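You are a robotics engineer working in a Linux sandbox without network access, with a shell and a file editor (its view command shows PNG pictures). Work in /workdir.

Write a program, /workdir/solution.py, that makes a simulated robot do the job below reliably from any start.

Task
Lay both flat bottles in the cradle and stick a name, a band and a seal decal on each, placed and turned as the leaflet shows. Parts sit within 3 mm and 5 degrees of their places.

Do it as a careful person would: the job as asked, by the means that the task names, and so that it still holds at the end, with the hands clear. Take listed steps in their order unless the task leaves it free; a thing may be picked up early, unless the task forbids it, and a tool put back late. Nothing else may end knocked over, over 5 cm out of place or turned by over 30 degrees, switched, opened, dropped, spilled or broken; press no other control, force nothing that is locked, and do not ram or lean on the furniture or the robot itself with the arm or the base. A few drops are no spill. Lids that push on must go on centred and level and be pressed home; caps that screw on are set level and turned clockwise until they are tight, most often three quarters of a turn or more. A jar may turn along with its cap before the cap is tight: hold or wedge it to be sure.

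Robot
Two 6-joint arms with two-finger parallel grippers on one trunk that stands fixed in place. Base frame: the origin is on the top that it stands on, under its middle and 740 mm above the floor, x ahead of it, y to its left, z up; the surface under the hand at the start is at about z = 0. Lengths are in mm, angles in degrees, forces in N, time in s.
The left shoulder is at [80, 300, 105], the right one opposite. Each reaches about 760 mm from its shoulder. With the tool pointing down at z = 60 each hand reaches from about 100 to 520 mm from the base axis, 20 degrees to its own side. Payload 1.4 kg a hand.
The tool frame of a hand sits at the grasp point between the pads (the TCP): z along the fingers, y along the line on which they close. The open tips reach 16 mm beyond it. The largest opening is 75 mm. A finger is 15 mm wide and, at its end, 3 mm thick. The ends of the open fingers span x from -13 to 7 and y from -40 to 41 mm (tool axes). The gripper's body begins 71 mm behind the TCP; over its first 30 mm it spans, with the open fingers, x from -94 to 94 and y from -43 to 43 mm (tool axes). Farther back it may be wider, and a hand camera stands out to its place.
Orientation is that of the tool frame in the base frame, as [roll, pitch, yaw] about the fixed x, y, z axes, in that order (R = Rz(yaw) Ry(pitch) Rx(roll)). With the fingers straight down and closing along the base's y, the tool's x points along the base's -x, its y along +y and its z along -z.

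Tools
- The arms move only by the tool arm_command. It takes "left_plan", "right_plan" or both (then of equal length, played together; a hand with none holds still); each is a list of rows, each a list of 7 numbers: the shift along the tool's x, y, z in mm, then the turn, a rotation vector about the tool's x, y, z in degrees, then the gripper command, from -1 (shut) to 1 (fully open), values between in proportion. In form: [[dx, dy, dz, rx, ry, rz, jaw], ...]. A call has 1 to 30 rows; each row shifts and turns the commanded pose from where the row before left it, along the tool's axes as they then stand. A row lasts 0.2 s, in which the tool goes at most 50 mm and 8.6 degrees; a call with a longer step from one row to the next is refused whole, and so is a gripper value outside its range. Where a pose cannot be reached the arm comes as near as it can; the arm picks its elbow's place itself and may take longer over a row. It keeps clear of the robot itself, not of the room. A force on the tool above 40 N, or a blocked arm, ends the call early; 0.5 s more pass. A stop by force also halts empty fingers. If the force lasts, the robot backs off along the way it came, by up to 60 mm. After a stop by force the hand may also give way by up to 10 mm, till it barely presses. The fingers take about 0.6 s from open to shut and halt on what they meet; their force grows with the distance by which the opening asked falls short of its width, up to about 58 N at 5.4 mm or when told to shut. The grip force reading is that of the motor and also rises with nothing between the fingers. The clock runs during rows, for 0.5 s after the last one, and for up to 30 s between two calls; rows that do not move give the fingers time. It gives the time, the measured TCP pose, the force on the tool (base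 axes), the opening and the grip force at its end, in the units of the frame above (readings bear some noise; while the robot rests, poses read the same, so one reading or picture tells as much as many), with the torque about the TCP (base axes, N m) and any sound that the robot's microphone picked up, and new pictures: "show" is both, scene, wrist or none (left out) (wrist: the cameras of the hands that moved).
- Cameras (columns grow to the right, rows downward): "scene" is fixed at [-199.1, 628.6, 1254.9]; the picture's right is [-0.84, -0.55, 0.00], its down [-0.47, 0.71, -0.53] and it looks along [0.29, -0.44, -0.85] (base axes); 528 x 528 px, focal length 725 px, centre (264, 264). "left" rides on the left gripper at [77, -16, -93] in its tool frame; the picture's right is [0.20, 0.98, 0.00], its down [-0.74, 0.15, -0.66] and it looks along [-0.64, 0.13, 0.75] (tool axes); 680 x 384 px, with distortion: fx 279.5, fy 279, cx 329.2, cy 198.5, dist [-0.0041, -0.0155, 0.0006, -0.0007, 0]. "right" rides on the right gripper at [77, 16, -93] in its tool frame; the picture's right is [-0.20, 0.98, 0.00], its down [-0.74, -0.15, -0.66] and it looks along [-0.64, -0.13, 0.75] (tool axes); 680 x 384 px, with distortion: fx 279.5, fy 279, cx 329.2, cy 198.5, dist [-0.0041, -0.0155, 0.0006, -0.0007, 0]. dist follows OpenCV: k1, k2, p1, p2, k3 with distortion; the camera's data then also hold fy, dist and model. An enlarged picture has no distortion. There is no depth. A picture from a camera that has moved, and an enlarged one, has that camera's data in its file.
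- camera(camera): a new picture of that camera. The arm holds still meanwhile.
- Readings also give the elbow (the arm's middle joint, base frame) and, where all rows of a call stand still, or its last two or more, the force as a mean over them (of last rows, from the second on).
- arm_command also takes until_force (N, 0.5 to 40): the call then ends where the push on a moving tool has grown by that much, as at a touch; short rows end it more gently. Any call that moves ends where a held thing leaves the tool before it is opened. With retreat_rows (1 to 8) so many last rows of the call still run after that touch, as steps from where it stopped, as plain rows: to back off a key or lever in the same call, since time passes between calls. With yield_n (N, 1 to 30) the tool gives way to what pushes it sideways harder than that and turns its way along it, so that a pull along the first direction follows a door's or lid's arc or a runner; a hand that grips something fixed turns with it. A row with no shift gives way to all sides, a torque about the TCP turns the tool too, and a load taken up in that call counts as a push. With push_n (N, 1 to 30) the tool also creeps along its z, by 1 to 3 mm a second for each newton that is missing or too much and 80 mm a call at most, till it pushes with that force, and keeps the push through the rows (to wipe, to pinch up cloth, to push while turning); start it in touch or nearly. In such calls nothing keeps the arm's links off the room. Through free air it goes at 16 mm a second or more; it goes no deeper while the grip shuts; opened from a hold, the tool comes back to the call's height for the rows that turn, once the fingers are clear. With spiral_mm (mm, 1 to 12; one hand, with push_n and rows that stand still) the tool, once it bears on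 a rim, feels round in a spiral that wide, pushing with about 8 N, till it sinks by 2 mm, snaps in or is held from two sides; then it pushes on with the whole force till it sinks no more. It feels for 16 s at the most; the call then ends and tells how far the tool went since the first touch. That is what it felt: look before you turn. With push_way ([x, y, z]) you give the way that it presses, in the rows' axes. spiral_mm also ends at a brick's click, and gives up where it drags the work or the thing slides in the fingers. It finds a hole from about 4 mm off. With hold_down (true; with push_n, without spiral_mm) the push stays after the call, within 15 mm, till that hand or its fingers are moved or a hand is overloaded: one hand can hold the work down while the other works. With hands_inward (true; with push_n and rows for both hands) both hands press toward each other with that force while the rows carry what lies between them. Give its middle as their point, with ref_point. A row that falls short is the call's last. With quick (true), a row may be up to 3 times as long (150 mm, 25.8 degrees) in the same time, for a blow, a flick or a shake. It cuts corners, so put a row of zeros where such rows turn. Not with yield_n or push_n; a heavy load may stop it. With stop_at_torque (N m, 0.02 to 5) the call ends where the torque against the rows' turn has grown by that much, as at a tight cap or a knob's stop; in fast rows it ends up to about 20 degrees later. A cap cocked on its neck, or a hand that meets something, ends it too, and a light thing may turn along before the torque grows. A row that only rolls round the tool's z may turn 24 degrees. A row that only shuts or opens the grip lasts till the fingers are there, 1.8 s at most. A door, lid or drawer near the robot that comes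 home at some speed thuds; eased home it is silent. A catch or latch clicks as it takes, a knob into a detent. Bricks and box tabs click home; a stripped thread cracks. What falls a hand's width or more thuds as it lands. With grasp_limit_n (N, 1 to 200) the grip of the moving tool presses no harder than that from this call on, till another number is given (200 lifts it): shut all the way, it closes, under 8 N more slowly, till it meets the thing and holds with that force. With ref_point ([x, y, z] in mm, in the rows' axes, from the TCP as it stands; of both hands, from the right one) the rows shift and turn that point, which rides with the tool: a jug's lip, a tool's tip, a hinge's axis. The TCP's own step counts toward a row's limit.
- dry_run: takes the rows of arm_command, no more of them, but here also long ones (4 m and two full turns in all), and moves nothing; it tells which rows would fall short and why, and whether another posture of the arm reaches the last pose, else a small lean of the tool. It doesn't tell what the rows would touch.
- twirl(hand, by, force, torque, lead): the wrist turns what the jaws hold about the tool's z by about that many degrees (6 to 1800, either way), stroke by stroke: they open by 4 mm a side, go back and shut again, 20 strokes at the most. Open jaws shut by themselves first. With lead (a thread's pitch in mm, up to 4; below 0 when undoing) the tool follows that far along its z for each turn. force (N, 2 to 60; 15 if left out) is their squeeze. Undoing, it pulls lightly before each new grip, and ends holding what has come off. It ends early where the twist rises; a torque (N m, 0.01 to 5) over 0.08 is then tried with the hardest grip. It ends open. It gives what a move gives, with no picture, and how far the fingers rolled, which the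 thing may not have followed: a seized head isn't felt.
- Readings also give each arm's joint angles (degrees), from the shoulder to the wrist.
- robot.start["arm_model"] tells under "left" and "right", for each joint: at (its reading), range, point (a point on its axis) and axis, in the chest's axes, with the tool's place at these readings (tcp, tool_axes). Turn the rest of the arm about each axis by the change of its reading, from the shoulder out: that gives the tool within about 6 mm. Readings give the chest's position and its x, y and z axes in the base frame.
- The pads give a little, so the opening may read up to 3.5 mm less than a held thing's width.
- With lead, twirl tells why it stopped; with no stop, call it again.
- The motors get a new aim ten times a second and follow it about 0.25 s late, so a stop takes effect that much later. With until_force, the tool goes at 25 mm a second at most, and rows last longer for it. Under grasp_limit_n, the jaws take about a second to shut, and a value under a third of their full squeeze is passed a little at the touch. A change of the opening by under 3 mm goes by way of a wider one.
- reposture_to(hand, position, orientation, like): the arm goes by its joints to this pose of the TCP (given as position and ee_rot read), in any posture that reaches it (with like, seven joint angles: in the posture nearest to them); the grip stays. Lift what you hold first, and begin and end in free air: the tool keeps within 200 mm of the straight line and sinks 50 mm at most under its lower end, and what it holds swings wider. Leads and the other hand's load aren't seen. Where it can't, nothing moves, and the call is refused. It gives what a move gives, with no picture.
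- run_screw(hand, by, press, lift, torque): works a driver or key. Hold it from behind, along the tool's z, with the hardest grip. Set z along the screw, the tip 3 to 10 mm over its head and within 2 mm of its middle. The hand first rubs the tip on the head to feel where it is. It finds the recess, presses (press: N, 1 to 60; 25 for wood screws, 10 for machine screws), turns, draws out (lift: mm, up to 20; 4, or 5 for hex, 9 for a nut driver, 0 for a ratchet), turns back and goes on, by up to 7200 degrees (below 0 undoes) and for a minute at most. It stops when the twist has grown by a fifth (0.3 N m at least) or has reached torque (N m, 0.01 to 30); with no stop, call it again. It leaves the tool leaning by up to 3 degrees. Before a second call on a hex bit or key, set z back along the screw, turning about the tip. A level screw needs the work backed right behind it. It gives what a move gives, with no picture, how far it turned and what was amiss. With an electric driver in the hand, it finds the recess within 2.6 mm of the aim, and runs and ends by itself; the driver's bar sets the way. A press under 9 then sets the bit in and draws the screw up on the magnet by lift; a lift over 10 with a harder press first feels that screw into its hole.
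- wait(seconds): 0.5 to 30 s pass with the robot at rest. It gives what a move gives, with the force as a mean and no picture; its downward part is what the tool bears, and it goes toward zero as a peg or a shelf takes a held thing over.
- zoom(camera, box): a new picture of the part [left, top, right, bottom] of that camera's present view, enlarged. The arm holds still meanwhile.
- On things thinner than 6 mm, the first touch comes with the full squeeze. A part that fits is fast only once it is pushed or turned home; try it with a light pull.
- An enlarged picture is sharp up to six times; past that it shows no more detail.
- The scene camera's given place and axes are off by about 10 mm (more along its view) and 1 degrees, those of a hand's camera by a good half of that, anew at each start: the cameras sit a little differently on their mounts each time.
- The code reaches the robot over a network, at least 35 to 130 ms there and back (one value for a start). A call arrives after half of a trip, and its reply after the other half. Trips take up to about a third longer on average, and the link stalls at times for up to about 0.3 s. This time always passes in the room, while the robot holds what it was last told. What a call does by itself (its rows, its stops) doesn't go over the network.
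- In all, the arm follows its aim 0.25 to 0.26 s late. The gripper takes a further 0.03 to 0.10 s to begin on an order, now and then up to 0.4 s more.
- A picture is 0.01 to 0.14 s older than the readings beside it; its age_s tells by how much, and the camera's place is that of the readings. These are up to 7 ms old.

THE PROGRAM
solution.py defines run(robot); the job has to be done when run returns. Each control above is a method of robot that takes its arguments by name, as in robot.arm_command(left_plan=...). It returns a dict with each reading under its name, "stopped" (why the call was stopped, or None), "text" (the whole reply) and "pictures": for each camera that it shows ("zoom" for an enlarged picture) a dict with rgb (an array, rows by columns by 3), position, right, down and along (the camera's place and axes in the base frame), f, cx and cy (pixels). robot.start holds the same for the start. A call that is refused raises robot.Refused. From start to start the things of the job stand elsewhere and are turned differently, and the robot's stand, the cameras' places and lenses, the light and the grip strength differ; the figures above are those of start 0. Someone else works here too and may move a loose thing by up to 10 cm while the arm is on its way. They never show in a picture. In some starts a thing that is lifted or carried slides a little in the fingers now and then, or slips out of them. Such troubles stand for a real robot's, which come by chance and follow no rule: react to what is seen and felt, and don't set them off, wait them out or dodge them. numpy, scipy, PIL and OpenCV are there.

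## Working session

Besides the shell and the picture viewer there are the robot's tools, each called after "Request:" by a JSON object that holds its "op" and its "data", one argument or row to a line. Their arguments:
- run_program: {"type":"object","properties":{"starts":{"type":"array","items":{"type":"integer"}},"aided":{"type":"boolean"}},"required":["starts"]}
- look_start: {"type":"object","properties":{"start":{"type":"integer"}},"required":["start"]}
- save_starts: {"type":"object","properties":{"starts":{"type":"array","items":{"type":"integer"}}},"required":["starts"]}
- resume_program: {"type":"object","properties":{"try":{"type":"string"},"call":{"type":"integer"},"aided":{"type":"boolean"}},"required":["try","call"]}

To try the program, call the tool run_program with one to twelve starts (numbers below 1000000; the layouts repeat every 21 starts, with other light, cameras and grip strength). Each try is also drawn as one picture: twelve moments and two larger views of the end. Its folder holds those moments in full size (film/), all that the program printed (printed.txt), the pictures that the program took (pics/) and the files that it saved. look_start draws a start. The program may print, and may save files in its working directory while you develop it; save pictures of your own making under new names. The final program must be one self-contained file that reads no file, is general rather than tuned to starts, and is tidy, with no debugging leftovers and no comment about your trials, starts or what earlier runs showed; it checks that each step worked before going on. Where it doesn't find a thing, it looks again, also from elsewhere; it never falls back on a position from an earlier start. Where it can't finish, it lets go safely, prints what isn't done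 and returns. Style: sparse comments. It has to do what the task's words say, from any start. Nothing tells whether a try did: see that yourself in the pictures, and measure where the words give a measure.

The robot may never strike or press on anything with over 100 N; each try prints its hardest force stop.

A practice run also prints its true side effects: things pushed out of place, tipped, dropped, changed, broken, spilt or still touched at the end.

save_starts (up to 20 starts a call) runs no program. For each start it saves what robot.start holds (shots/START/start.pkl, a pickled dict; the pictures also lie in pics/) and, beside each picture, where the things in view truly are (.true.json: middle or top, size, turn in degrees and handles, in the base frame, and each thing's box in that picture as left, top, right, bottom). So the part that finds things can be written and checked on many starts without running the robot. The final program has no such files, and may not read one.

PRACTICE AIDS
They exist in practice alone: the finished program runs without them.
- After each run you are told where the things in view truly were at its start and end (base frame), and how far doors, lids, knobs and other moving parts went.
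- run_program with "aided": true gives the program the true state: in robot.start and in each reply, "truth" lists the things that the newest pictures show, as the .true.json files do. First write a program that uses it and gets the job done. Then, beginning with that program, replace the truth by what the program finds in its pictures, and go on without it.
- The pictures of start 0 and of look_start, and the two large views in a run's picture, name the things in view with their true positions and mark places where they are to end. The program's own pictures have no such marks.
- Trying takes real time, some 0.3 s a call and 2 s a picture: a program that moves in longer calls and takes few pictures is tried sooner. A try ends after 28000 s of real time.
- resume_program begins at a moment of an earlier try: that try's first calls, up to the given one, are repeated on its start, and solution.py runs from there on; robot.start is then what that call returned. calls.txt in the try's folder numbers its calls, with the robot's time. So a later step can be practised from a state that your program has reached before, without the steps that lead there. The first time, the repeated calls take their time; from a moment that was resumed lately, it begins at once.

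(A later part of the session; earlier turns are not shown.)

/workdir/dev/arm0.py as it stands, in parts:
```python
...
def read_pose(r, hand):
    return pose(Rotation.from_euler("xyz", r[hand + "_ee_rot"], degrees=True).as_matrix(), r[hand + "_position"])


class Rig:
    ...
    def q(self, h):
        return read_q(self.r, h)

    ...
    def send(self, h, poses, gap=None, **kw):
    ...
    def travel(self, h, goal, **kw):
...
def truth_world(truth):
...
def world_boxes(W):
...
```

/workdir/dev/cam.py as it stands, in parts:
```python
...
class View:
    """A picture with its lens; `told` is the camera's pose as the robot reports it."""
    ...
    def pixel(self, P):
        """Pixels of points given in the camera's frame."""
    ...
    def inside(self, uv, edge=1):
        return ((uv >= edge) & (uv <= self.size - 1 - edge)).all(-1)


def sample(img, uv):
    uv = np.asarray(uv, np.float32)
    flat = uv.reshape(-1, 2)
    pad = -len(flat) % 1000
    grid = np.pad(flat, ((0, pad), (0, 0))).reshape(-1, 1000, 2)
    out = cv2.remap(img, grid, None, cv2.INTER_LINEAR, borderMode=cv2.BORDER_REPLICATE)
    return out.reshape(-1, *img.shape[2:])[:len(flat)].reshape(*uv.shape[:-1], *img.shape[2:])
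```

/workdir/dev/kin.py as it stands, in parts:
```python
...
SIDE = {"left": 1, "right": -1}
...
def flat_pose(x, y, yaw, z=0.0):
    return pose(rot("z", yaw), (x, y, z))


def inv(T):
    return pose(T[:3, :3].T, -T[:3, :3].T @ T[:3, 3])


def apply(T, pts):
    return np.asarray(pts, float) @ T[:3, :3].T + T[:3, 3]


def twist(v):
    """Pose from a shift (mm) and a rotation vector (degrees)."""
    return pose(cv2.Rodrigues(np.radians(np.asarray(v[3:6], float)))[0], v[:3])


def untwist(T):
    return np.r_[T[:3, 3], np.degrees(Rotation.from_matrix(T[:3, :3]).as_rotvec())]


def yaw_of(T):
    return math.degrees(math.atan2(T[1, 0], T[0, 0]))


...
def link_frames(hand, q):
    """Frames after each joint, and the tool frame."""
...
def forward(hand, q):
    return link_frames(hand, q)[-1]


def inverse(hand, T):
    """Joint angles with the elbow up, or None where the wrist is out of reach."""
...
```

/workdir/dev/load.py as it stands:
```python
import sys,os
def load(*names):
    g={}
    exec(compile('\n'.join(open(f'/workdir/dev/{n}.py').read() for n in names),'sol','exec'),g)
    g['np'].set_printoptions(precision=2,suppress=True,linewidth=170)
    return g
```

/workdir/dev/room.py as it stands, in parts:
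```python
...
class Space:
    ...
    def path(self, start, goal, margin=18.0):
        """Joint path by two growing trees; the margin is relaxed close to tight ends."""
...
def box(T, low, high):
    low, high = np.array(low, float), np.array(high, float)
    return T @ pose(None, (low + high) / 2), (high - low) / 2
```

View /workdir/tmp/a.png

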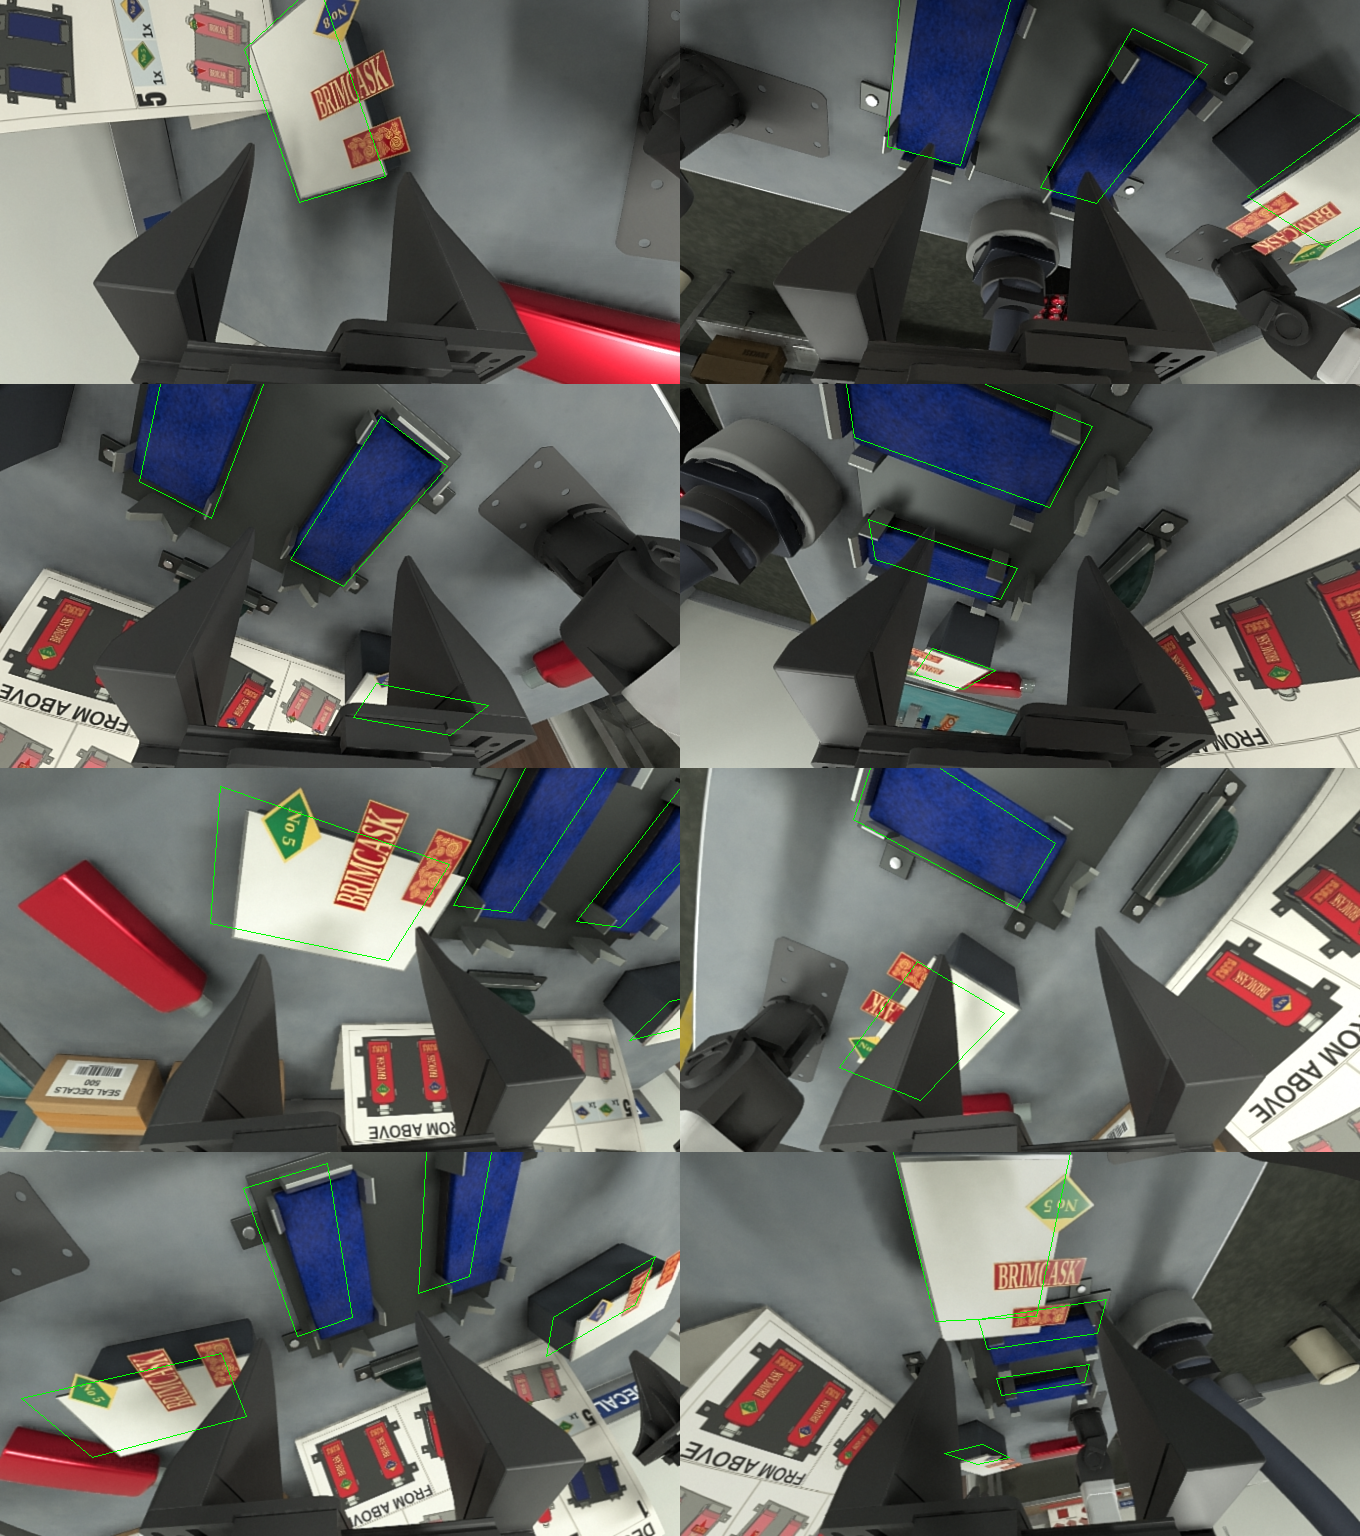

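```bash
cd /workdir; cat > dev/edge.py <<'E'


def colour_map(view, name):
    """A picture in which things of the named colour are high."""
    if name not in view.maps:
        r, g, b = np.moveaxis(view.rgb.astype(np.float32), 2, 0)
        view.maps[name] = cv2.GaussianBlur({
            "blue": lambda: b - 0.5 * (r + g),
            "red": lambda: r - 0.5 * (g + b),
            "warm": lambda: r - b,
            "green": lambda: g,
            "white": lambda: np.minimum(np.minimum(r, g), b),
            "dark": lambda: -(r + g + b) / 3,
        }[name](), (0, 0), 0.6)
    return view.maps[name]


def block(x0, x1, y0, y1, z0, z1=None):
    zs = (z0,) if z1 is None else (z0, z1)
    return np.array([(x, y, z) for z in zs for x, y in ((x0, y0), (x1, y0), (x1, y1), (x0, y1))], float)


def outline(view, C, corners, spacing=4.0):
    """Points on the silhouette of a convex solid: corner pairs, fractions and outward normals in the picture."""
    P = apply(C, corners)
    if P[:, 2].min() < 8:
        return None
    xy = P[:, :2] / P[:, 2:]
    hull = cv2.convexHull(xy.astype(np.float32), returnPoints=False).ravel()
    i, j = hull, np.roll(hull, -1)
    run = np.r_[0, np.cumsum(np.linalg.norm(xy[j] - xy[i], axis=1) * view.f[0])]
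    at = np.arange(spacing / 2, run[-1], max(spacing, run[-1] / 400))
    if len(at) < 3:
        return None
    k = np.searchsorted(run, at) - 1
    i, j, s = i[k], j[k], (at - run[k]) / (run[k + 1] - run[k])
    t = s * P[i, 2] / (s * P[i, 2] + (1 - s) * P[j, 2])
    Q = P[i] + (P[j] - P[i]) * t[:, None]
    uv = view.pixel(Q)
    d = view.pixel(Q + (P[j] - P[i]) * 1e-3) - uv
    normal = np.c_[d[:, 1], -d[:, 0]] / (np.linalg.norm(d, axis=1)[:, None] + 1e-12)
    keep = view.inside(uv, 3) & ((Q[:, :2] ** 2).sum(1) < 2.4 * Q[:, 2] ** 2)
    return i[keep], j[keep], t[keep], normal[keep]


def hidden(eye, points, boxes, grow=0.0):
    """Which points lie behind one of the boxes, seen from the eye."""
    out = np.zeros(len(points), bool)
    for T, half in boxes:
        a = (eye - T[:3, 3]) @ T[:3, :3]
        d = (points - T[:3, 3]) @ T[:3, :3] - a
        d = np.where(np.abs(d) < 1e-9, 1e-9, d)
        t0, t1 = (-half - grow - a) / d, (half + grow - a) / d
        enter, leave = np.minimum(t0, t1).max(1), np.maximum(t0, t1).min(1)
        out |= (enter < leave) & (leave > 0) & (enter < 1 - 1.5 / np.linalg.norm(d, axis=1))
    return out


def find_edges(img, uv, normal, reach, least):
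    """Offsets along the normals to where the picture falls most steeply, with how steeply."""
    steps = np.arange(-reach - 2, reach + 2.01, 0.5)
    along = np.c_[-normal[:, 1], normal[:, 0]]
    line = uv[:, None] + normal[:, None] * steps[None, :, None]
    profile = sum(sample(img, line + along[:, None] * k) for k in (-1, 0, 1)) / 3
    fall = (profile[:, :-4] - profile[:, 4:] + profile[:, 1:-3] - profile[:, 3:-1]) / 1.5
    steps = steps[2:-2]
    peak = (fall[:, 1:-1] >= fall[:, :-2]) & (fall[:, 1:-1] >= fall[:, 2:])
    k = np.argmax(fall[:, 1:-1] * peak * np.exp(-0.7 * (steps[1:-1] / reach) ** 2), axis=1) + 1
    n = np.arange(len(uv))
    a, b, c = fall[n, k - 1], fall[n, k], fall[n, k + 1]
    offset = steps[k] + 0.25 * np.clip((a - c) / np.minimum(a - 2 * b + c, -1e-6), -1, 1)
    return offset, np.where(peak[n, k - 1] & (b > least), b, 0.0)


BLADE = np.array([(7, 0, 16), (7, 3, 16), (-6, 0, 16), (-6, 3, 16), (8, 0, -66), (8, 19, -66), (-60, 0, -50),
                  (-88, 0, -66), (-88, 19, -66)], float)


def finger_mask(view, mount, gap, pad=3.0):
    """Where the hand's own fingers and rail stand in its picture."""
    mask = np.zeros(view.rgb.shape[:2], np.uint8)
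    parts = [(BLADE + (0, gap / 2, 0)) * (1, s, 1) for s in (1, -1)]
    for corners in parts + [block(-90, 10, -gap / 2 - 22, gap / 2 + 22, -80, -62)]:
        P = apply(inv(mount), corners)
        uv = P[:, :2] / np.maximum(P[:, 2:], 5) * view.f + view.c
        cv2.fillConvexPoly(mask, cv2.convexHull(np.clip(uv, -9000, 9000).astype(np.int32)), 1)
    size = 2 * int(pad * view.f[0] / 130) + 1
    return cv2.dilate(mask, np.ones((size, size), np.uint8)).astype(np.float32)
E
cat > tmp/t4.py <<'E'
import sys,pickle; sys.path.insert(0,'dev')
from load import load
globals().update(load('kin','room','cam','edge','arm0'))
G0=dict(bx0=-82,bx1=54,bw=30,bz=20,bz0=17,by=68,px0=-96,px1=92,pw=112,pz=6,lx0=-40.5,lx1=38.5,lw=64,nx=-32.5,ny=3,ax=-38.5,ay=44,sx=-38.5,sy=-42)
def model(G,W):
    M=[]
    for s in (1,-1): M.append(('cradle',block(G['bx0'],G['bx1'],G['by']*s-G['bw'],G['by']*s+G['bw'],G['bz0'],G['bz']),'blue',10))
    M.append(('cradle',block(G['px0'],G['px1'],-G['pw'],G['pw'],0,G['pz']),'dark',12))
    for h in SIDE:
        k=('feeder',h)
        M.append((k,block(G['lx0'],G['lx1'],-G['lw'],G['lw'],75),'white',25))
        M.append((k,block(G['nx']-30,G['nx']+30,G['ny']-11,G['ny']+11,75.2),'warm',20))
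        M.append((k,block(G['ax']-22,G['ax']+22,G['ay']-11,G['ay']+11,75.2),'warm',20))
    return M
def occl(W):
    B=[]
    for h in SIDE:
        B.append(box(W['feeder',h],(-39,-64,0),(39,64,74)))
        B.append(box(W['feeder',h],(-63,-60,76),(-25,56,76.5)))
    for s in (1,-1):
        for t in (1,-1):
            for x in (40,-72): B.append(box(W['cradle'],(x-8,68*s+33*t-3,0),(x+8,68*s+33*t+3,40)))
        B.append(box(W['cradle'],(-91,68*s-22,0),(-85,68*s+22,40)))
    B.append(box(np.eye(4),(-45,-45,0),(45,45,90)))
    return B
def measure(v,C,M,W,B,mask,reach):
    out=[]
    for m,(k,V,col,least) in enumerate(M):
        o=outline(v,inv(C)@W[k],V)
        if o is None or len(o[0])==0: continue
        i,j,t,n=o
        P=apply(W[k],V[i]+(V[j]-V[i])*t[:,None]); uv=v.pixel(apply(inv(C),P))
        BB=B if col!='warm' else [b for b in B if b[1][2]>1]
        ok=~hidden(C[:3,3],P,BB)&(sample(mask,uv)<0.5)
        if ok.sum()==0: continue
        off,st=find_edges(colour_map(v,col),uv[ok],n[ok],reach,least)
        g=st>0
        out.append((m,i[ok][g],j[ok][g],t[ok][g],n[ok][g],(uv[ok]+n[ok]*off[:,None])[g]))
    return out
def resid(v,C,M,W,obs):
    r=[]
    for m,i,j,t,n,uv in obs:
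        k,V=M[m][:2]
        r.append(((v.pixel(apply(inv(C)@W[k],V[i]+(V[j]-V[i])*t[:,None]))-uv)*n).sum(1))
    return np.concatenate(r)
if __name__=='__main__':
  W,log=pickle.load(open(sys.argv[1],'rb'))
  M=model(G0,W);B=occl(W)
  V=[View(l[5]) for l in log]; masks=[finger_mask(v,inv(l[4])@v.told,75,5) for v,l in zip(V,log)]
  Cs=[]
  for v,mask in zip(V,masks):
    C=v.told
    for reach in (28,20,14,8,5,3):
        obs=measure(v,C,M,W,B,mask,reach)
        s=least_squares(lambda x:np.r_[resid(v,C@twist(x),M,W,obs),untwist(inv(v.told)@C@twist(x))/np.array([8,8,8,3,3,3])*reach/3],np.zeros(6),loss='cauchy',f_scale=reach/4)
        C=C@twist(s.x)
    Cs.append(C)
  keys=list(G0); fixed=['by','lw'][:0]
  G=dict(G0)
  for it,reach in enumerate((4,3,2)):
    M=model(G,W)
    O=[measure(v,C,M,W,B,m,reach) for v,C,m in zip(V,Cs,masks)]
    # gauss-newton with per-view elimination
    for gn in range(4):
        ng=len(keys)+6; H=np.diag([1/3.**2]*len(keys)+[1/.3**2]*6); g=np.zeros(ng); st=[]
        def GW(x):
            G2={k:G[k]+x[n] for n,k in enumerate(keys)}; W2=dict(W)
            for n,h in enumerate(SIDE): W2['feeder',h]=W['feeder',h]@flat_pose(*x[len(keys)+3*n:len(keys)+3*n+3])
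            return G2,W2
        var=[(model(*GW(e*1e-2)),GW(e*1e-2)[1]) for e in np.eye(ng)]; M=model(G,W)
        for v,C,o in zip(V,Cs,O):
            r=resid(v,C,M,W,o); w=1/(1+(r/0.5)**2)
            A=np.array([(resid(v,C@twist(e*1e-2),M,W,o)-r)/1e-2 for e in np.eye(6)]).T
            J=np.array([(resid(v,C,m2,w2,o)-r)/1e-2 for m2,w2 in var]).T
            AA=np.linalg.inv(A.T@(A*w[:,None])+1e-3*np.eye(6)); AJ=A.T@(J*w[:,None]); Ar=A.T@(w*r)
            H+=J.T@(J*w[:,None])-AJ.T@AA@AJ; g+=J.T@(w*r)-AJ.T@AA@Ar; st.append((AA,AJ,Ar))
        x=-np.linalg.solve(H,g)
        G,W=GW(x); Cs=[C@twist(-AA@(Ar+AJ@x)) for C,(AA,AJ,Ar) in zip(Cs,st)]
    print({k:round(float(x),1) for k,x in G.items()},[(W['feeder',h][:2,3],yaw_of(W['feeder',h])) for h in SIDE])
  M=model(G,W); ims=[]
  for n,(v,C,o,l) in enumerate(zip(V,Cs,O,log)):
    r=resid(v,C,M,W,o); print(n,l[0],len(r),np.median(abs(r)).round(2),untwist(inv(v.told)@C))
    im=v.rgb[:,:,::-1].copy(); im[masks[n]>0]//=2
    for p,e in zip(np.concatenate([x[5] for x in o]),r): cv2.circle(im,tuple(p.round().astype(int)),1,(0,255,0) if abs(e)<0.7 else (0,0,255),-1)
    ims.append(im)
  cv2.imwrite('tmp/a.png',np.vstack([np.hstack([ims[k],ims[k+1]]) for k in (0,22,25)]))
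  pickle.dump((Cs,[a[0] for a in st],W,G),open(sys.argv[1].replace('cal.pkl','fit.pkl').replace('runs/','tmp/').replace('/fit','_fit'),'wb'))
E
time python3 tmp/t4.py runs/008_start11/cal.pkl
```

```text
{'bx0': -84.0, 'bx1': 49.1, 'bw': 29.1, 'bz': 24.3, 'bz0': 18.1, 'by': 67.6, 'px0': -97.8, 'px1': 89.3, 'pw': 111.5, 'pz': 5.0, 'lx0': -43.5, 'lx1': 35.7, 'lw': 63.7, 'nx': -35.2, 'ny': 3.0, 'ax': -41.2, 'ay': 43.7, 'sx': -38.5, 'sy': -42.0} [(array([288.87, 285.59]), 16.91222376066035), (array([ 194.25, -182.27]), -9.215684984525655)]
{'bx0': -84.4, 'bx1': 48.8, 'bw': 29.0, 'bz': 24.4, 'bz0': 18.2, 'by': 67.6, 'px0': -97.9, 'px1': 89.2, 'pw': 111.4, 'pz': 4.4, 'lx0': -43.7, 'lx1': 35.5, 'lw': 63.7, 'nx': -35.4, 'ny': 3.0, 'ax': -41.4, 'ay': 43.7, 'sx': -38.5, 'sy': -42.0} [(array([288.87, 285.56]), 16.92200380639714), (array([ 194.26, -182.21]), -9.221679482846485)]
{'bx0': -84.6, 'bx1': 48.8, 'bw': 29.0, 'bz': 24.4, 'bz0': 18.2, 'by': 67.6, 'px0': -97.9, 'px1': 89.2, 'pw': 111.4, 'pz': 4.4, 'lx0': -43.7, 'lx1': 35.4, 'lw': 63.7, 'nx': -35.4, 'ny': 3.0, 'ax': -41.4, 'ay': 43.7, 'sx': -38.5, 'sy': -42.0} [(array([288.86, 285.54]), 16.907786024413806), (array([ 194.27, -182.22]), -9.218851048776255)]
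0 left 188 0.17 [ 2.96  4.02 -5.32  0.59 -0.21 -2.09]
1 left 393 0.2 [-6.78  4.35 -1.75  1.37  0.71 -2.04]
2 left 268 0.17 [-1.47 -3.67 -3.36 -1.76  1.5  -0.59]
3 left 210 0.11 [-1.17 -0.31 -8.26 -0.71  1.   -1.36]
4 left 273 0.2 [-7.13  1.81 -7.25  0.9   2.26 -0.72]
5 left 185 0.13 [-1.03  2.94 -2.09 -0.82  1.01 -1.31]
6 left 234 0.27 [ 0.12  3.8  -3.8   0.2   0.95 -1.29]
7 left 309 0.15 [-9.18 -2.02 -3.34  0.2   2.57  0.16]
8 left 278 0.16 [-9.32  0.92 -3.96  0.96  2.18  0.08]
9 left 160 0.13 [ 1.01  3.66 -5.29 -0.45  1.1  -1.36]
10 left 412 0.16 [-1.13 -1.98 -4.96 -1.4   1.76 -0.94]
11 left 278 0.15 [-2.14  6.01 -0.34  1.04 -0.02 -2.2 ]
12 left 184 0.12 [-4.39 -0.42 -9.17 -0.38  1.39 -0.88]
13 left 203 0.14 [-7.46  3.44 -4.65  1.33  1.48 -1.47]
14 left 283 0.15 [-8.43  1.79 -4.43  0.9   2.   -0.63]
15 left 209 0.17 [-1.04  2.25 -5.68 -0.44  1.63 -1.35]
16 left 324 0.25 [-5.3   4.14 -0.94  1.12  0.56 -2.21]
17 left 477 0.17 [-4.63 -3.14 -3.17 -1.35  2.1  -0.54]
18 left 184 0.14 [-3.07 -0.78 -9.43 -0.64  1.39 -1.03]
19 left 267 0.2 [-5.33 -1.99 -4.64 -0.03  2.56 -0.08]
20 left 380 0.16 [-6.21  6.81 -2.05  1.41 -0.35 -1.34]
21 left 480 0.17 [-8.26  1.72 -6.89 -0.29  1.11 -0.97]
22 right 445 0.14 [-6.84 -3.09 -7.29  1.94 -1.27  0.9 ]
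23 right 240 0.13 [-4.94 -0.48  1.18 -0.48 -2.24  0.35]
24 right 428 0.15 [-10.85  -1.62  -0.93   0.72  -2.29  -0.28]
25 right 302 0.14 [-2.7  -6.17 -8.81  1.63  0.22  2.25]
26 right 573 0.15 [-4.19 -0.54 -6.78  1.04 -1.78  1.12]
27 right 438 0.19 [-7.1   2.18 -2.9   0.72 -2.42  0.95]
28 right 228 0.14 [-5.98 -4.1  -4.94  1.08 -1.59  0.27]
29 right 418 0.15 [-14.25  -2.74  -3.     1.18  -2.    -0.64]
30 right 558 0.1 [-11.25  -3.34  -4.52   1.45  -1.75  -0.3 ]
31 right 271 0.16 [-4.14 -9.01 -8.88  2.18  0.71  1.81]
32 right 421 0.2 [  1.39 -10.12   2.26   0.02   1.79   1.98]
33 right 279 0.15 [-1.74 -9.59 -9.08  2.4   0.6   2.02]
34 right 332 0.14 [-9.3  -4.41 -4.5   1.44 -1.22 -0.56]
35 right 360 0.15 [  0.09 -11.18  -7.48   2.14   1.24   1.93]
36 right 237 0.12 [-3.61  0.78 -1.02 -0.18 -1.98  0.73]
37 right 318 0.17 [-2.31 -7.47 -8.98  1.77  0.47  2.2 ]
38 right 326 0.25 [  3.3  -11.59  -6.51   0.73   0.77   2.94]
39 right 389 0.14 [-12.2   -3.91  -6.39   1.91  -1.85  -0.17]
40 right 293 0.17 [-3.46 -6.61 -8.89  1.81 -0.11  1.98]
41 right 311 0.17 [ -1.33 -10.08  -9.06   1.32   0.59   2.74]
42 right 115 0.35 [  3.84 -25.08  14.57  -1.31  -2.7    2.  ]
43 right 464 0.15 [-6.64 -3.44 -7.34  1.96 -0.61  0.91]
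real	0m25.657s
user	0m25.084s
sys	0m0.546s
```

View /workdir/tmp/a.png

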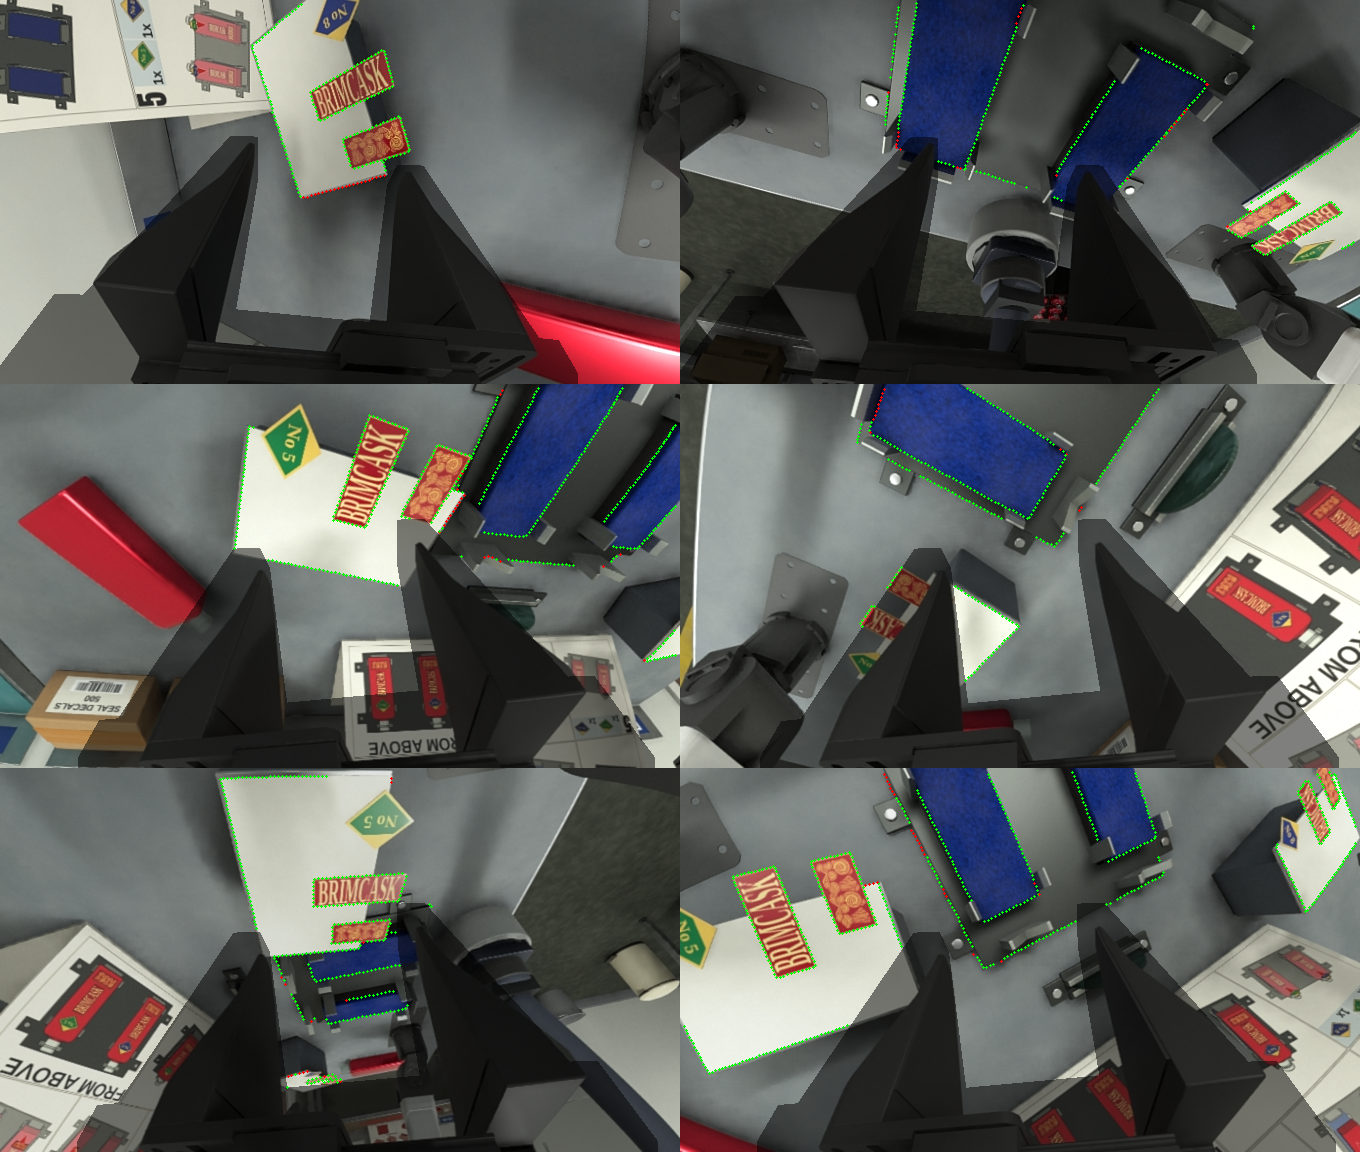

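```bash
cd /workdir; sed -i "s|H=np.diag(\[1/3.\*\*2\]\*len(keys)+\[1/.3\*\*2\]\*6)|H=np.diag([1e8 if k in ('nx','by','lw','ny','ay','ax') else 1/3.**2 for k in keys]+[1/.1**2]*6)|; s/bx0=-82,bx1=54,bw=30,bz=20,bz0=17/bx0=-82,bx1=52,bw=29,bz=24,bz0=18/" tmp/t4.py; python3 tmp/t4.py runs/008_start11/cal.pkl | head -3
cat > tmp/t5.py <<'E'
import sys,pickle; sys.path.insert(0,'dev')
from load import load
globals().update(load('kin','room','cam','edge','arm0'))
W,log=pickle.load(open(f'runs/{sys.argv[1]}/cal.pkl','rb'))
Cs,covs,W,G=pickle.load(open(f'tmp/{sys.argv[1]}_fit.pkl','rb'))
MASS=[(1,(0,0,130),1.3),(2,(-50,0,125),1.0),(3,(-40,0,60),0.45),(4,(0,0,0),0.4),(5,(5,0,85),0.7)]
def grav(h,q):
    F=link_frames(h,q); s=SIDE[h]; ax=[-s*F[0][:3,2],F[1][:3,1],F[2][:3,1],F[3][:3,1],-s*F[4][:3,0],-s*F[5][:3,2]]
    t=np.zeros(6)
    for k,c,m in MASS:
        P=apply(F[k],c)
        for j in range(k+1): t[j]+=np.cross(P-F[j][:3,3],(0,0,-9.81*m))@ax[j]/1000
    return t
for h in SIDE:
    idx=[n for n,l in enumerate(log) if l[0]==h and n not in (42,)]
    Q=[log[n][3] for n in idx]; E=[log[n][2]-log[n][3] for n in idx]; TG=[grav(h,q) for q in Q]
    M0=np.mean([inv(log[n][4])@View(log[n][5]).told for n in idx],0); u,_,vt=np.linalg.svd(M0[:3,:3]); M0[:3,:3]=u@vt
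    print(M0.round(4))
    L=[np.linalg.cholesky(np.linalg.inv(covs[n]*1.0+np.diag([.2,.2,.2,.04,.04,.04])**2)).T for n in idx]
    for name,use in (('off+mount',[0,1]),('+base',[0,1,5]),('+grav',[0,1,2]),('+grav+back',[0,1,2,3]),('+grav+sgn',[0,1,2,4]),('+grav+scale',[0,1,2,6]),('grav+back+sgn',[0,1,2,3,4]),('all',[0,1,2,3,4,5,6])):
        sig=np.array([[2]*6,[4,4,4,1,1,1],[1]*6,[.5]*6,[.5]*6,[2,2,2,.5,.5,.5],[.02]*6],float)
        def res(x,raw=False):
            X=np.zeros((7,6)); X[use]=x.reshape(-1,6)
            r=[untwist(inv(twist(X[5])@forward(h,q+X[0]+X[2]*tg+X[3]*np.tanh(e/0.2)+X[4]*np.tanh(tg/0.05)+X[6]*(q-np.mean(Q,0)))@M0@twist(X[1]))@Cs[n]) for n,q,e,tg in zip(idx,Q,E,TG)]
            if raw: return np.array(r)
            return np.r_[np.concatenate([l@a for l,a in zip(L,r)]),x/sig[use].ravel()]
        s=least_squares(res,np.zeros(6*len(use)),diff_step=None)
        print(h,name,round(s.cost),res(s.x,True).std(0)); 
        if name in('+grav','grav+back+sgn','all'): print(s.x.reshape(-1,6))
E
python3 tmp/t5.py 008_start11
```

```text
{'bx0': -82.2, 'bx1': 51.6, 'bw': 29.2, 'bz': 24.1, 'bz0': 17.8, 'by': 68.0, 'px0': -95.9, 'px1': 92.2, 'pw': 112.1, 'pz': 4.1, 'lx0': -40.8, 'lx1': 38.6, 'lw': 64.0, 'nx': -32.5, 'ny': 3.0, 'ax': -38.5, 'ay': 44.0, 'sx': -38.5, 'sy': -42.0} [(array([289.01, 285.92]), 16.97000329387947), (array([ 193.99, -182.89]), -9.170611930847338)]
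{'bx0': -82.4, 'bx1': 51.6, 'bw': 29.2, 'bz': 24.1, 'bz0': 17.8, 'by': 68.0, 'px0': -96.0, 'px1': 92.2, 'pw': 112.1, 'pz': 3.9, 'lx0': -40.8, 'lx1': 38.6, 'lw': 64.0, 'nx': -32.5, 'ny': 3.0, 'ax': -38.5, 'ay': 44.0, 'sx': -38.5, 'sy': -42.0} [(array([289.03, 285.83]), 16.942698164716703), (array([ 193.97, -182.88]), -9.179845760080505)]
{'bx0': -82.5, 'bx1': 51.6, 'bw': 29.2, 'bz': 24.1, 'bz0': 17.8, 'by': 68.0, 'px0': -96.0, 'px1': 92.2, 'pw': 112.1, 'pz': 3.9, 'lx0': -40.8, 'lx1': 38.6, 'lw': 64.0, 'nx': -32.5, 'ny': 3.0, 'ax': -38.5, 'ay': 44.0, 'sx': -38.5, 'sy': -42.0} [(array([289.03, 285.8 ]), 16.928800143589125), (array([ 193.97, -182.88]), -9.178726651665402)]
[[  0.2   -0.74  -0.64  77.47]
 [  0.98   0.15   0.13 -15.99]
 [  0.    -0.66   0.75 -92.06]
 [  0.     0.     0.     1.  ]]
left off+mount 1924 [2.77 2.33 1.96 0.76 0.77 0.52]
left +base 285 [0.82 0.96 0.81 0.25 0.28 0.15]
left +grav 1834 [2.46 2.27 1.9  0.77 0.71 0.49]
[[-0.36  0.3  -2.36  0.47  0.48  1.26]
 [-1.67  1.6  -5.9  -0.37  0.1  -0.01]
 [-0.    0.1   0.39  0.12 -0.07 -2.5 ]]
left +grav+back 1542 [2.39 2.21 1.76 0.75 0.62 0.51]
left +grav+sgn 1773 [2.48 2.17 1.89 0.74 0.72 0.46]
left +grav+scale 1657 [2.51 2.57 1.93 0.79 0.68 0.56]
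left grav+back+sgn 1496 [2.48 2.16 1.75 0.73 0.66 0.48]
[[-0.26  0.8  -0.64  0.29  0.57  1.29]
 [-1.62  2.39 -6.06 -0.37  0.04 -0.08]
 [ 0.    0.11  0.12  0.15 -1.55 -0.2 ]
 [-0.24 -0.03  0.06 -0.09 -0.19  0.  ]
 [ 0.   -0.62 -0.04  0.    0.15 -0.99]]
left all 106 [0.81 0.93 0.66 0.23 0.23 0.12]
[[-0.56  0.36  1.39 -0.32  0.09  1.49]
 [-0.91  4.35 -7.15 -0.29  0.17 -0.17]
 [-0.    0.1  -0.14  0.64 -0.35 -0.03]
 [-0.16 -0.04 -0.03 -0.07 -0.05 -0.08]
 [-0.    0.01  0.09  0.06  0.1  -0.12]
 [ 2.09  0.68 -3.39 -0.01 -1.63 -0.57]
 [-0.   -0.01 -0.    0.   -0.01 -0.  ]]
[[ -0.2   -0.74  -0.64  77.43]
 [  0.98  -0.15  -0.13  16.19]
 [  0.    -0.66   0.75 -92.97]
 [  0.     0.     0.     1.  ]]
right off+mount 1689 [2.14 1.47 1.1  0.36 0.31 0.21]
right +base 377 [0.47 0.8  0.45 0.16 0.22 0.17]
right +grav 1316 [2.26 1.32 1.38 0.24 0.32 0.26]
[[-1.51 -0.59 -3.4   1.26 -0.06 -0.54]
 [-3.58 -1.78 -5.48  0.59  0.05  0.43]
 [ 0.    0.12  0.77  0.03  0.62 -2.31]]
right +grav+back 1087 [2.16 1.26 1.17 0.26 0.3  0.23]
right +grav+sgn 1281 [2.23 1.33 1.34 0.24 0.31 0.29]
right +grav+scale 981 [1.78 1.36 0.98 0.23 0.31 0.21]
right grav+back+sgn 1058 [2.15 1.28 1.14 0.25 0.29 0.25]
[[-1.46 -0.31 -2.33  1.15 -0.06 -0.57]
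 [-3.66 -1.59 -5.44  0.58  0.05  0.44]
 [ 0.    0.12  0.61  0.26  1.07 -0.16]
 [-0.2  -0.12 -0.08 -0.11  0.02 -0.08]
 [ 0.   -0.32 -0.15 -0.06 -0.09 -0.75]]
right all 143 [0.46 0.49 0.31 0.09 0.14 0.12]
[[-1.27 -0.32  0.1   1.59 -0.76  0.39]
 [-4.27 -2.25 -6.08  0.35 -0.1   0.73]
 [ 0.    0.03  0.1   0.55  1.31 -0.08]
 [-0.15 -0.07 -0.02 -0.05 -0.03 -0.07]
 [ 0.    0.    0.01  0.01  0.01 -0.39]
 [ 4.32 -3.52 -4.42 -0.25 -0.74  1.06]
 [-0.    0.   -0.    0.    0.01 -0.  ]]
```

```bash
cd /workdir; cat > tmp/exp.py <<'E'
def run(robot):
    np.set_printoptions(precision=2,suppress=True,linewidth=170)
    W=truth_world(robot.start['truth'])
    rig=Rig(robot,world_boxes(W))
    h='left'
    q0=np.array([50.9,-6.9,113.1,65.6,75.6,-32.8])
    rig.travel(h,q0)
    def step(d,n=1):
        r=rig.send(h,[forward(h,q0+d)]*n)
        print(np.round(d,2),rig.q(h)-q0,inverse(h,read_pose(r,h))-q0)
    for d in list(np.arange(0,1.7,0.2))+list(np.arange(1.4,-1.3,-0.2)): step(d)
    print('hold')
    for k in range(3): step(-1.2,5)
    print('jumps')
    for d in (0.5,0.5,-0.9,0.8,-0.7,1.5,-1.0): step(d)
    print('dither')
    for c in (0,0.5,0.7,0.3,-0.5):
        seq=[c+a*s for a,s in zip((1.3,1.1,0.95,0.8,0.7,0.6,0.5,0.4,0),(1,-1)*5) for _ in range(2)]
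        r=rig.send(h,[forward(h,q0+d) for d in seq]); print(c,rig.q(h)-q0)
E
cat dev/kin.py dev/room.py dev/arm0.py tmp/exp.py > solution.py
```

```text
(no output)
```

Request:
{"op": "run_program", "data": {
  "starts": [11],
  "aided": true
}}

```text
start 11: the program ran to its end; ended at 52 s after 39 calls; force stops 0; side effects: none; picture: runs/009_start11/film.png
truly, at the start (base frame, mm): flat red bottle middle [135.0, 467.0, 17.0], turned -93.0 degrees; band decal middle [240.0, 317.0, 75.0], turned 17.0 degrees; name decal middle [257.0, 280.0, 75.0], turned -73.0 degrees; blue seal decal middle [265.0, 235.0, 75.0], turned 17.0 degrees; flat red bottle middle [297.0, -353.0, 17.0], turned -57.0 degrees; band decal middle [163.0, -134.0, 75.0], turned -9.0 degrees; name decal middle [163.0, -175.0, 75.0], turned -99.0 degrees; green seal decal middle [149.0, -219.0, 75.0], turned -9.0 degrees; decal feeder middle [289.0, 286.0, 38.0], turned -73.0 degrees; name decal carton middle [560.0, -290.0, 35.0], turned -87.0 degrees; decal feeder middle [194.0, -183.0, 38.0], turned -99.0 degrees; seal decal carton middle [550.0, -465.0, 35.0], turned -95.0 degrees; decal squeegee middle [315.0, 40.0, 30.0], turned -90.0 degrees; leaflet middle [488.0, 77.0, 133.0], turned -86.0 degrees
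truly, at the end (base frame, mm): flat red bottle middle [135.0, 467.0, 17.0], turned -93.0 degrees; band decal middle [240.0, 317.0, 75.0], turned 17.0 degrees; name decal middle [257.0, 280.0, 75.0], turned -73.0 degrees; blue seal decal middle [265.0, 235.0, 75.0], turned 17.0 degrees; flat red bottle middle [297.0, -353.0, 17.0], turned -57.0 degrees; band decal middle [163.0, -134.0, 75.0], turned -9.0 degrees; name decal middle [163.0, -175.0, 75.0], turned -99.0 degrees; green seal decal middle [149.0, -219.0, 75.0], turned -9.0 degrees; decal squeegee middle [315.0, 40.0, 30.0], turned -90.0 degrees; name decal carton middle [560.0, -290.0, 35.0], turned -87.0 degrees; decal feeder middle [289.0, 286.0, 38.0], turned -73.0 degrees; decal feeder middle [194.0, -183.0, 38.0], turned -99.0 degrees; seal decal carton middle [550.0, -465.0, 35.0], turned -95.0 degrees; leaflet middle [488.0, 77.0, 133.0], turned -86.0 degrees
0.0 [-0.2  0.4 -0.1  0.4  0.4  0.4] [-0.25  0.44 -0.23  0.41  0.38  0.34]
0.2 [0.  0.4 0.  0.4 0.5 0.4] [0.02 0.38 0.   0.39 0.5  0.39]
0.4 [0.2 0.4 0.1 0.4 0.5 0.3] [0.15 0.49 0.07 0.37 0.46 0.3 ]
0.6 [0.4 0.4 0.1 0.3 0.5 0.5] [0.35 0.43 0.14 0.3  0.48 0.5 ]
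0.8 [0.3 0.6 0.2 0.3 0.5 0.5] [0.32 0.56 0.18 0.3  0.45 0.45]
1.0 [0.6 0.6 0.6 0.5 0.7 0.6] [0.6  0.49 0.65 0.4  0.71 0.68]
1.2 [0.9 0.8 0.7 0.6 0.8 0.8] [0.9  0.78 0.64 0.61 0.83 0.83]
1.4 [1.  0.9 0.9 0.7 0.8 0.8] [1.   0.87 0.92 0.63 0.74 0.87]
1.6 [1.  1.1 1.1 0.8 0.8 1.3] [1.08 1.06 1.11 0.82 0.84 1.3 ]
1.4 [1.  1.2 1.1 0.8 0.8 1.3] [1.   1.12 1.11 0.81 0.76 1.31]
1.2 [0.9 1.2 1.1 0.8 0.8 1.3] [0.97 1.2  1.06 0.85 0.82 1.38]
1.0 [1.  1.2 1.1 0.8 0.8 1.3] [1.03 1.19 1.02 0.9  0.81 1.34]
0.8 [0.7 1.1 1.1 0.8 0.7 0.9] [0.6  1.19 1.01 0.78 0.61 0.81]
0.6 [0.7 1.1 1.  0.8 0.7 0.9] [0.64 1.15 1.   0.78 0.7  0.86]
0.4 [0.7 1.  0.8 0.7 0.7 0.9] [0.68 0.97 0.82 0.76 0.72 0.95]
0.2 [0.3 1.  0.7 0.7 0.5 0.7] [0.32 0.97 0.69 0.75 0.45 0.67]
0.0 [0.1 0.8 0.5 0.6 0.2 0.1] [0.05 0.77 0.55 0.6  0.24 0.15]
-0.2 [-0.2  0.4  0.4  0.3  0.  -0.1] [-0.16  0.38  0.47  0.33  0.02 -0.17]
-0.4 [-0.2  0.3  0.2  0.2 -0.1 -0.1] [-0.26  0.21  0.29  0.13 -0.09 -0.11]
-0.6 [-0.3  0.3 -0.1  0.  -0.2 -0.1] [-0.31  0.25 -0.13 -0.02 -0.19 -0.1 ]
-0.8 [-0.7  0.  -0.4 -0.1 -0.4 -0.7] [-0.71 -0.01 -0.36 -0.12 -0.42 -0.71]
-1.0 [-0.7  0.  -0.8 -0.3 -0.4 -0.6] [-0.78  0.   -0.84 -0.23 -0.46 -0.69]
-1.2 [-0.8 -0.2 -0.9 -0.6 -0.4 -0.6] [-0.77 -0.25 -0.86 -0.62 -0.4  -0.57]
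hold
-1.2 [-0.8 -0.2 -0.9 -0.6 -0.4 -0.6] [-0.77 -0.22 -0.93 -0.57 -0.4  -0.58]
-1.2 [-0.8 -0.2 -1.  -0.6 -0.4 -0.6] [-0.83 -0.28 -0.9  -0.62 -0.46 -0.62]
-1.2 [-0.8 -0.2 -1.  -0.6 -0.4 -0.6] [-0.83 -0.25 -0.95 -0.6  -0.46 -0.62]
jumps
0.5 [-0.3  0.3 -0.6  0.3  0.  -0.2] [-0.27  0.29 -0.71  0.39  0.04 -0.22]
0.5 [-0.3  0.3 -0.4  0.3  0.  -0.2] [-0.24  0.27 -0.49  0.32  0.01 -0.21]
-0.9 [-0.6  0.  -0.5 -0.3 -0.4 -0.4] [-0.62  0.   -0.53 -0.33 -0.32 -0.37]
0.8 [ 0.4  0.3 -0.2  0.6  0.6  0.3] [ 0.38  0.29 -0.2   0.66  0.56  0.25]
-0.7 [-0.6  0.  -0.3  0.1 -0.4 -0.4] [-0.56 -0.01 -0.29  0.08 -0.38 -0.4 ]
1.5 [1.5 1.1 0.6 1.2 1.3 1.3] [1.46 1.16 0.56 1.24 1.29 1.32]
-1.0 [-0.1 -0.2 -0.3 -0.7 -0.2  0.1] [-0.05 -0.24 -0.31 -0.68 -0.2   0.06]
dither
0 [-0.1  0.1 -0.2  0.   0.1 -0.4]
0.5 [0.3 0.5 0.5 0.6 0.5 0.3]
0.7 [0.7 0.8 0.7 0.9 0.7 0.4]
0.3 [0.3 0.5 0.2 0.4 0.3 0. ]
-0.5 [-0.4 -0.6 -0.4 -0.7 -0.4 -0.4]
```

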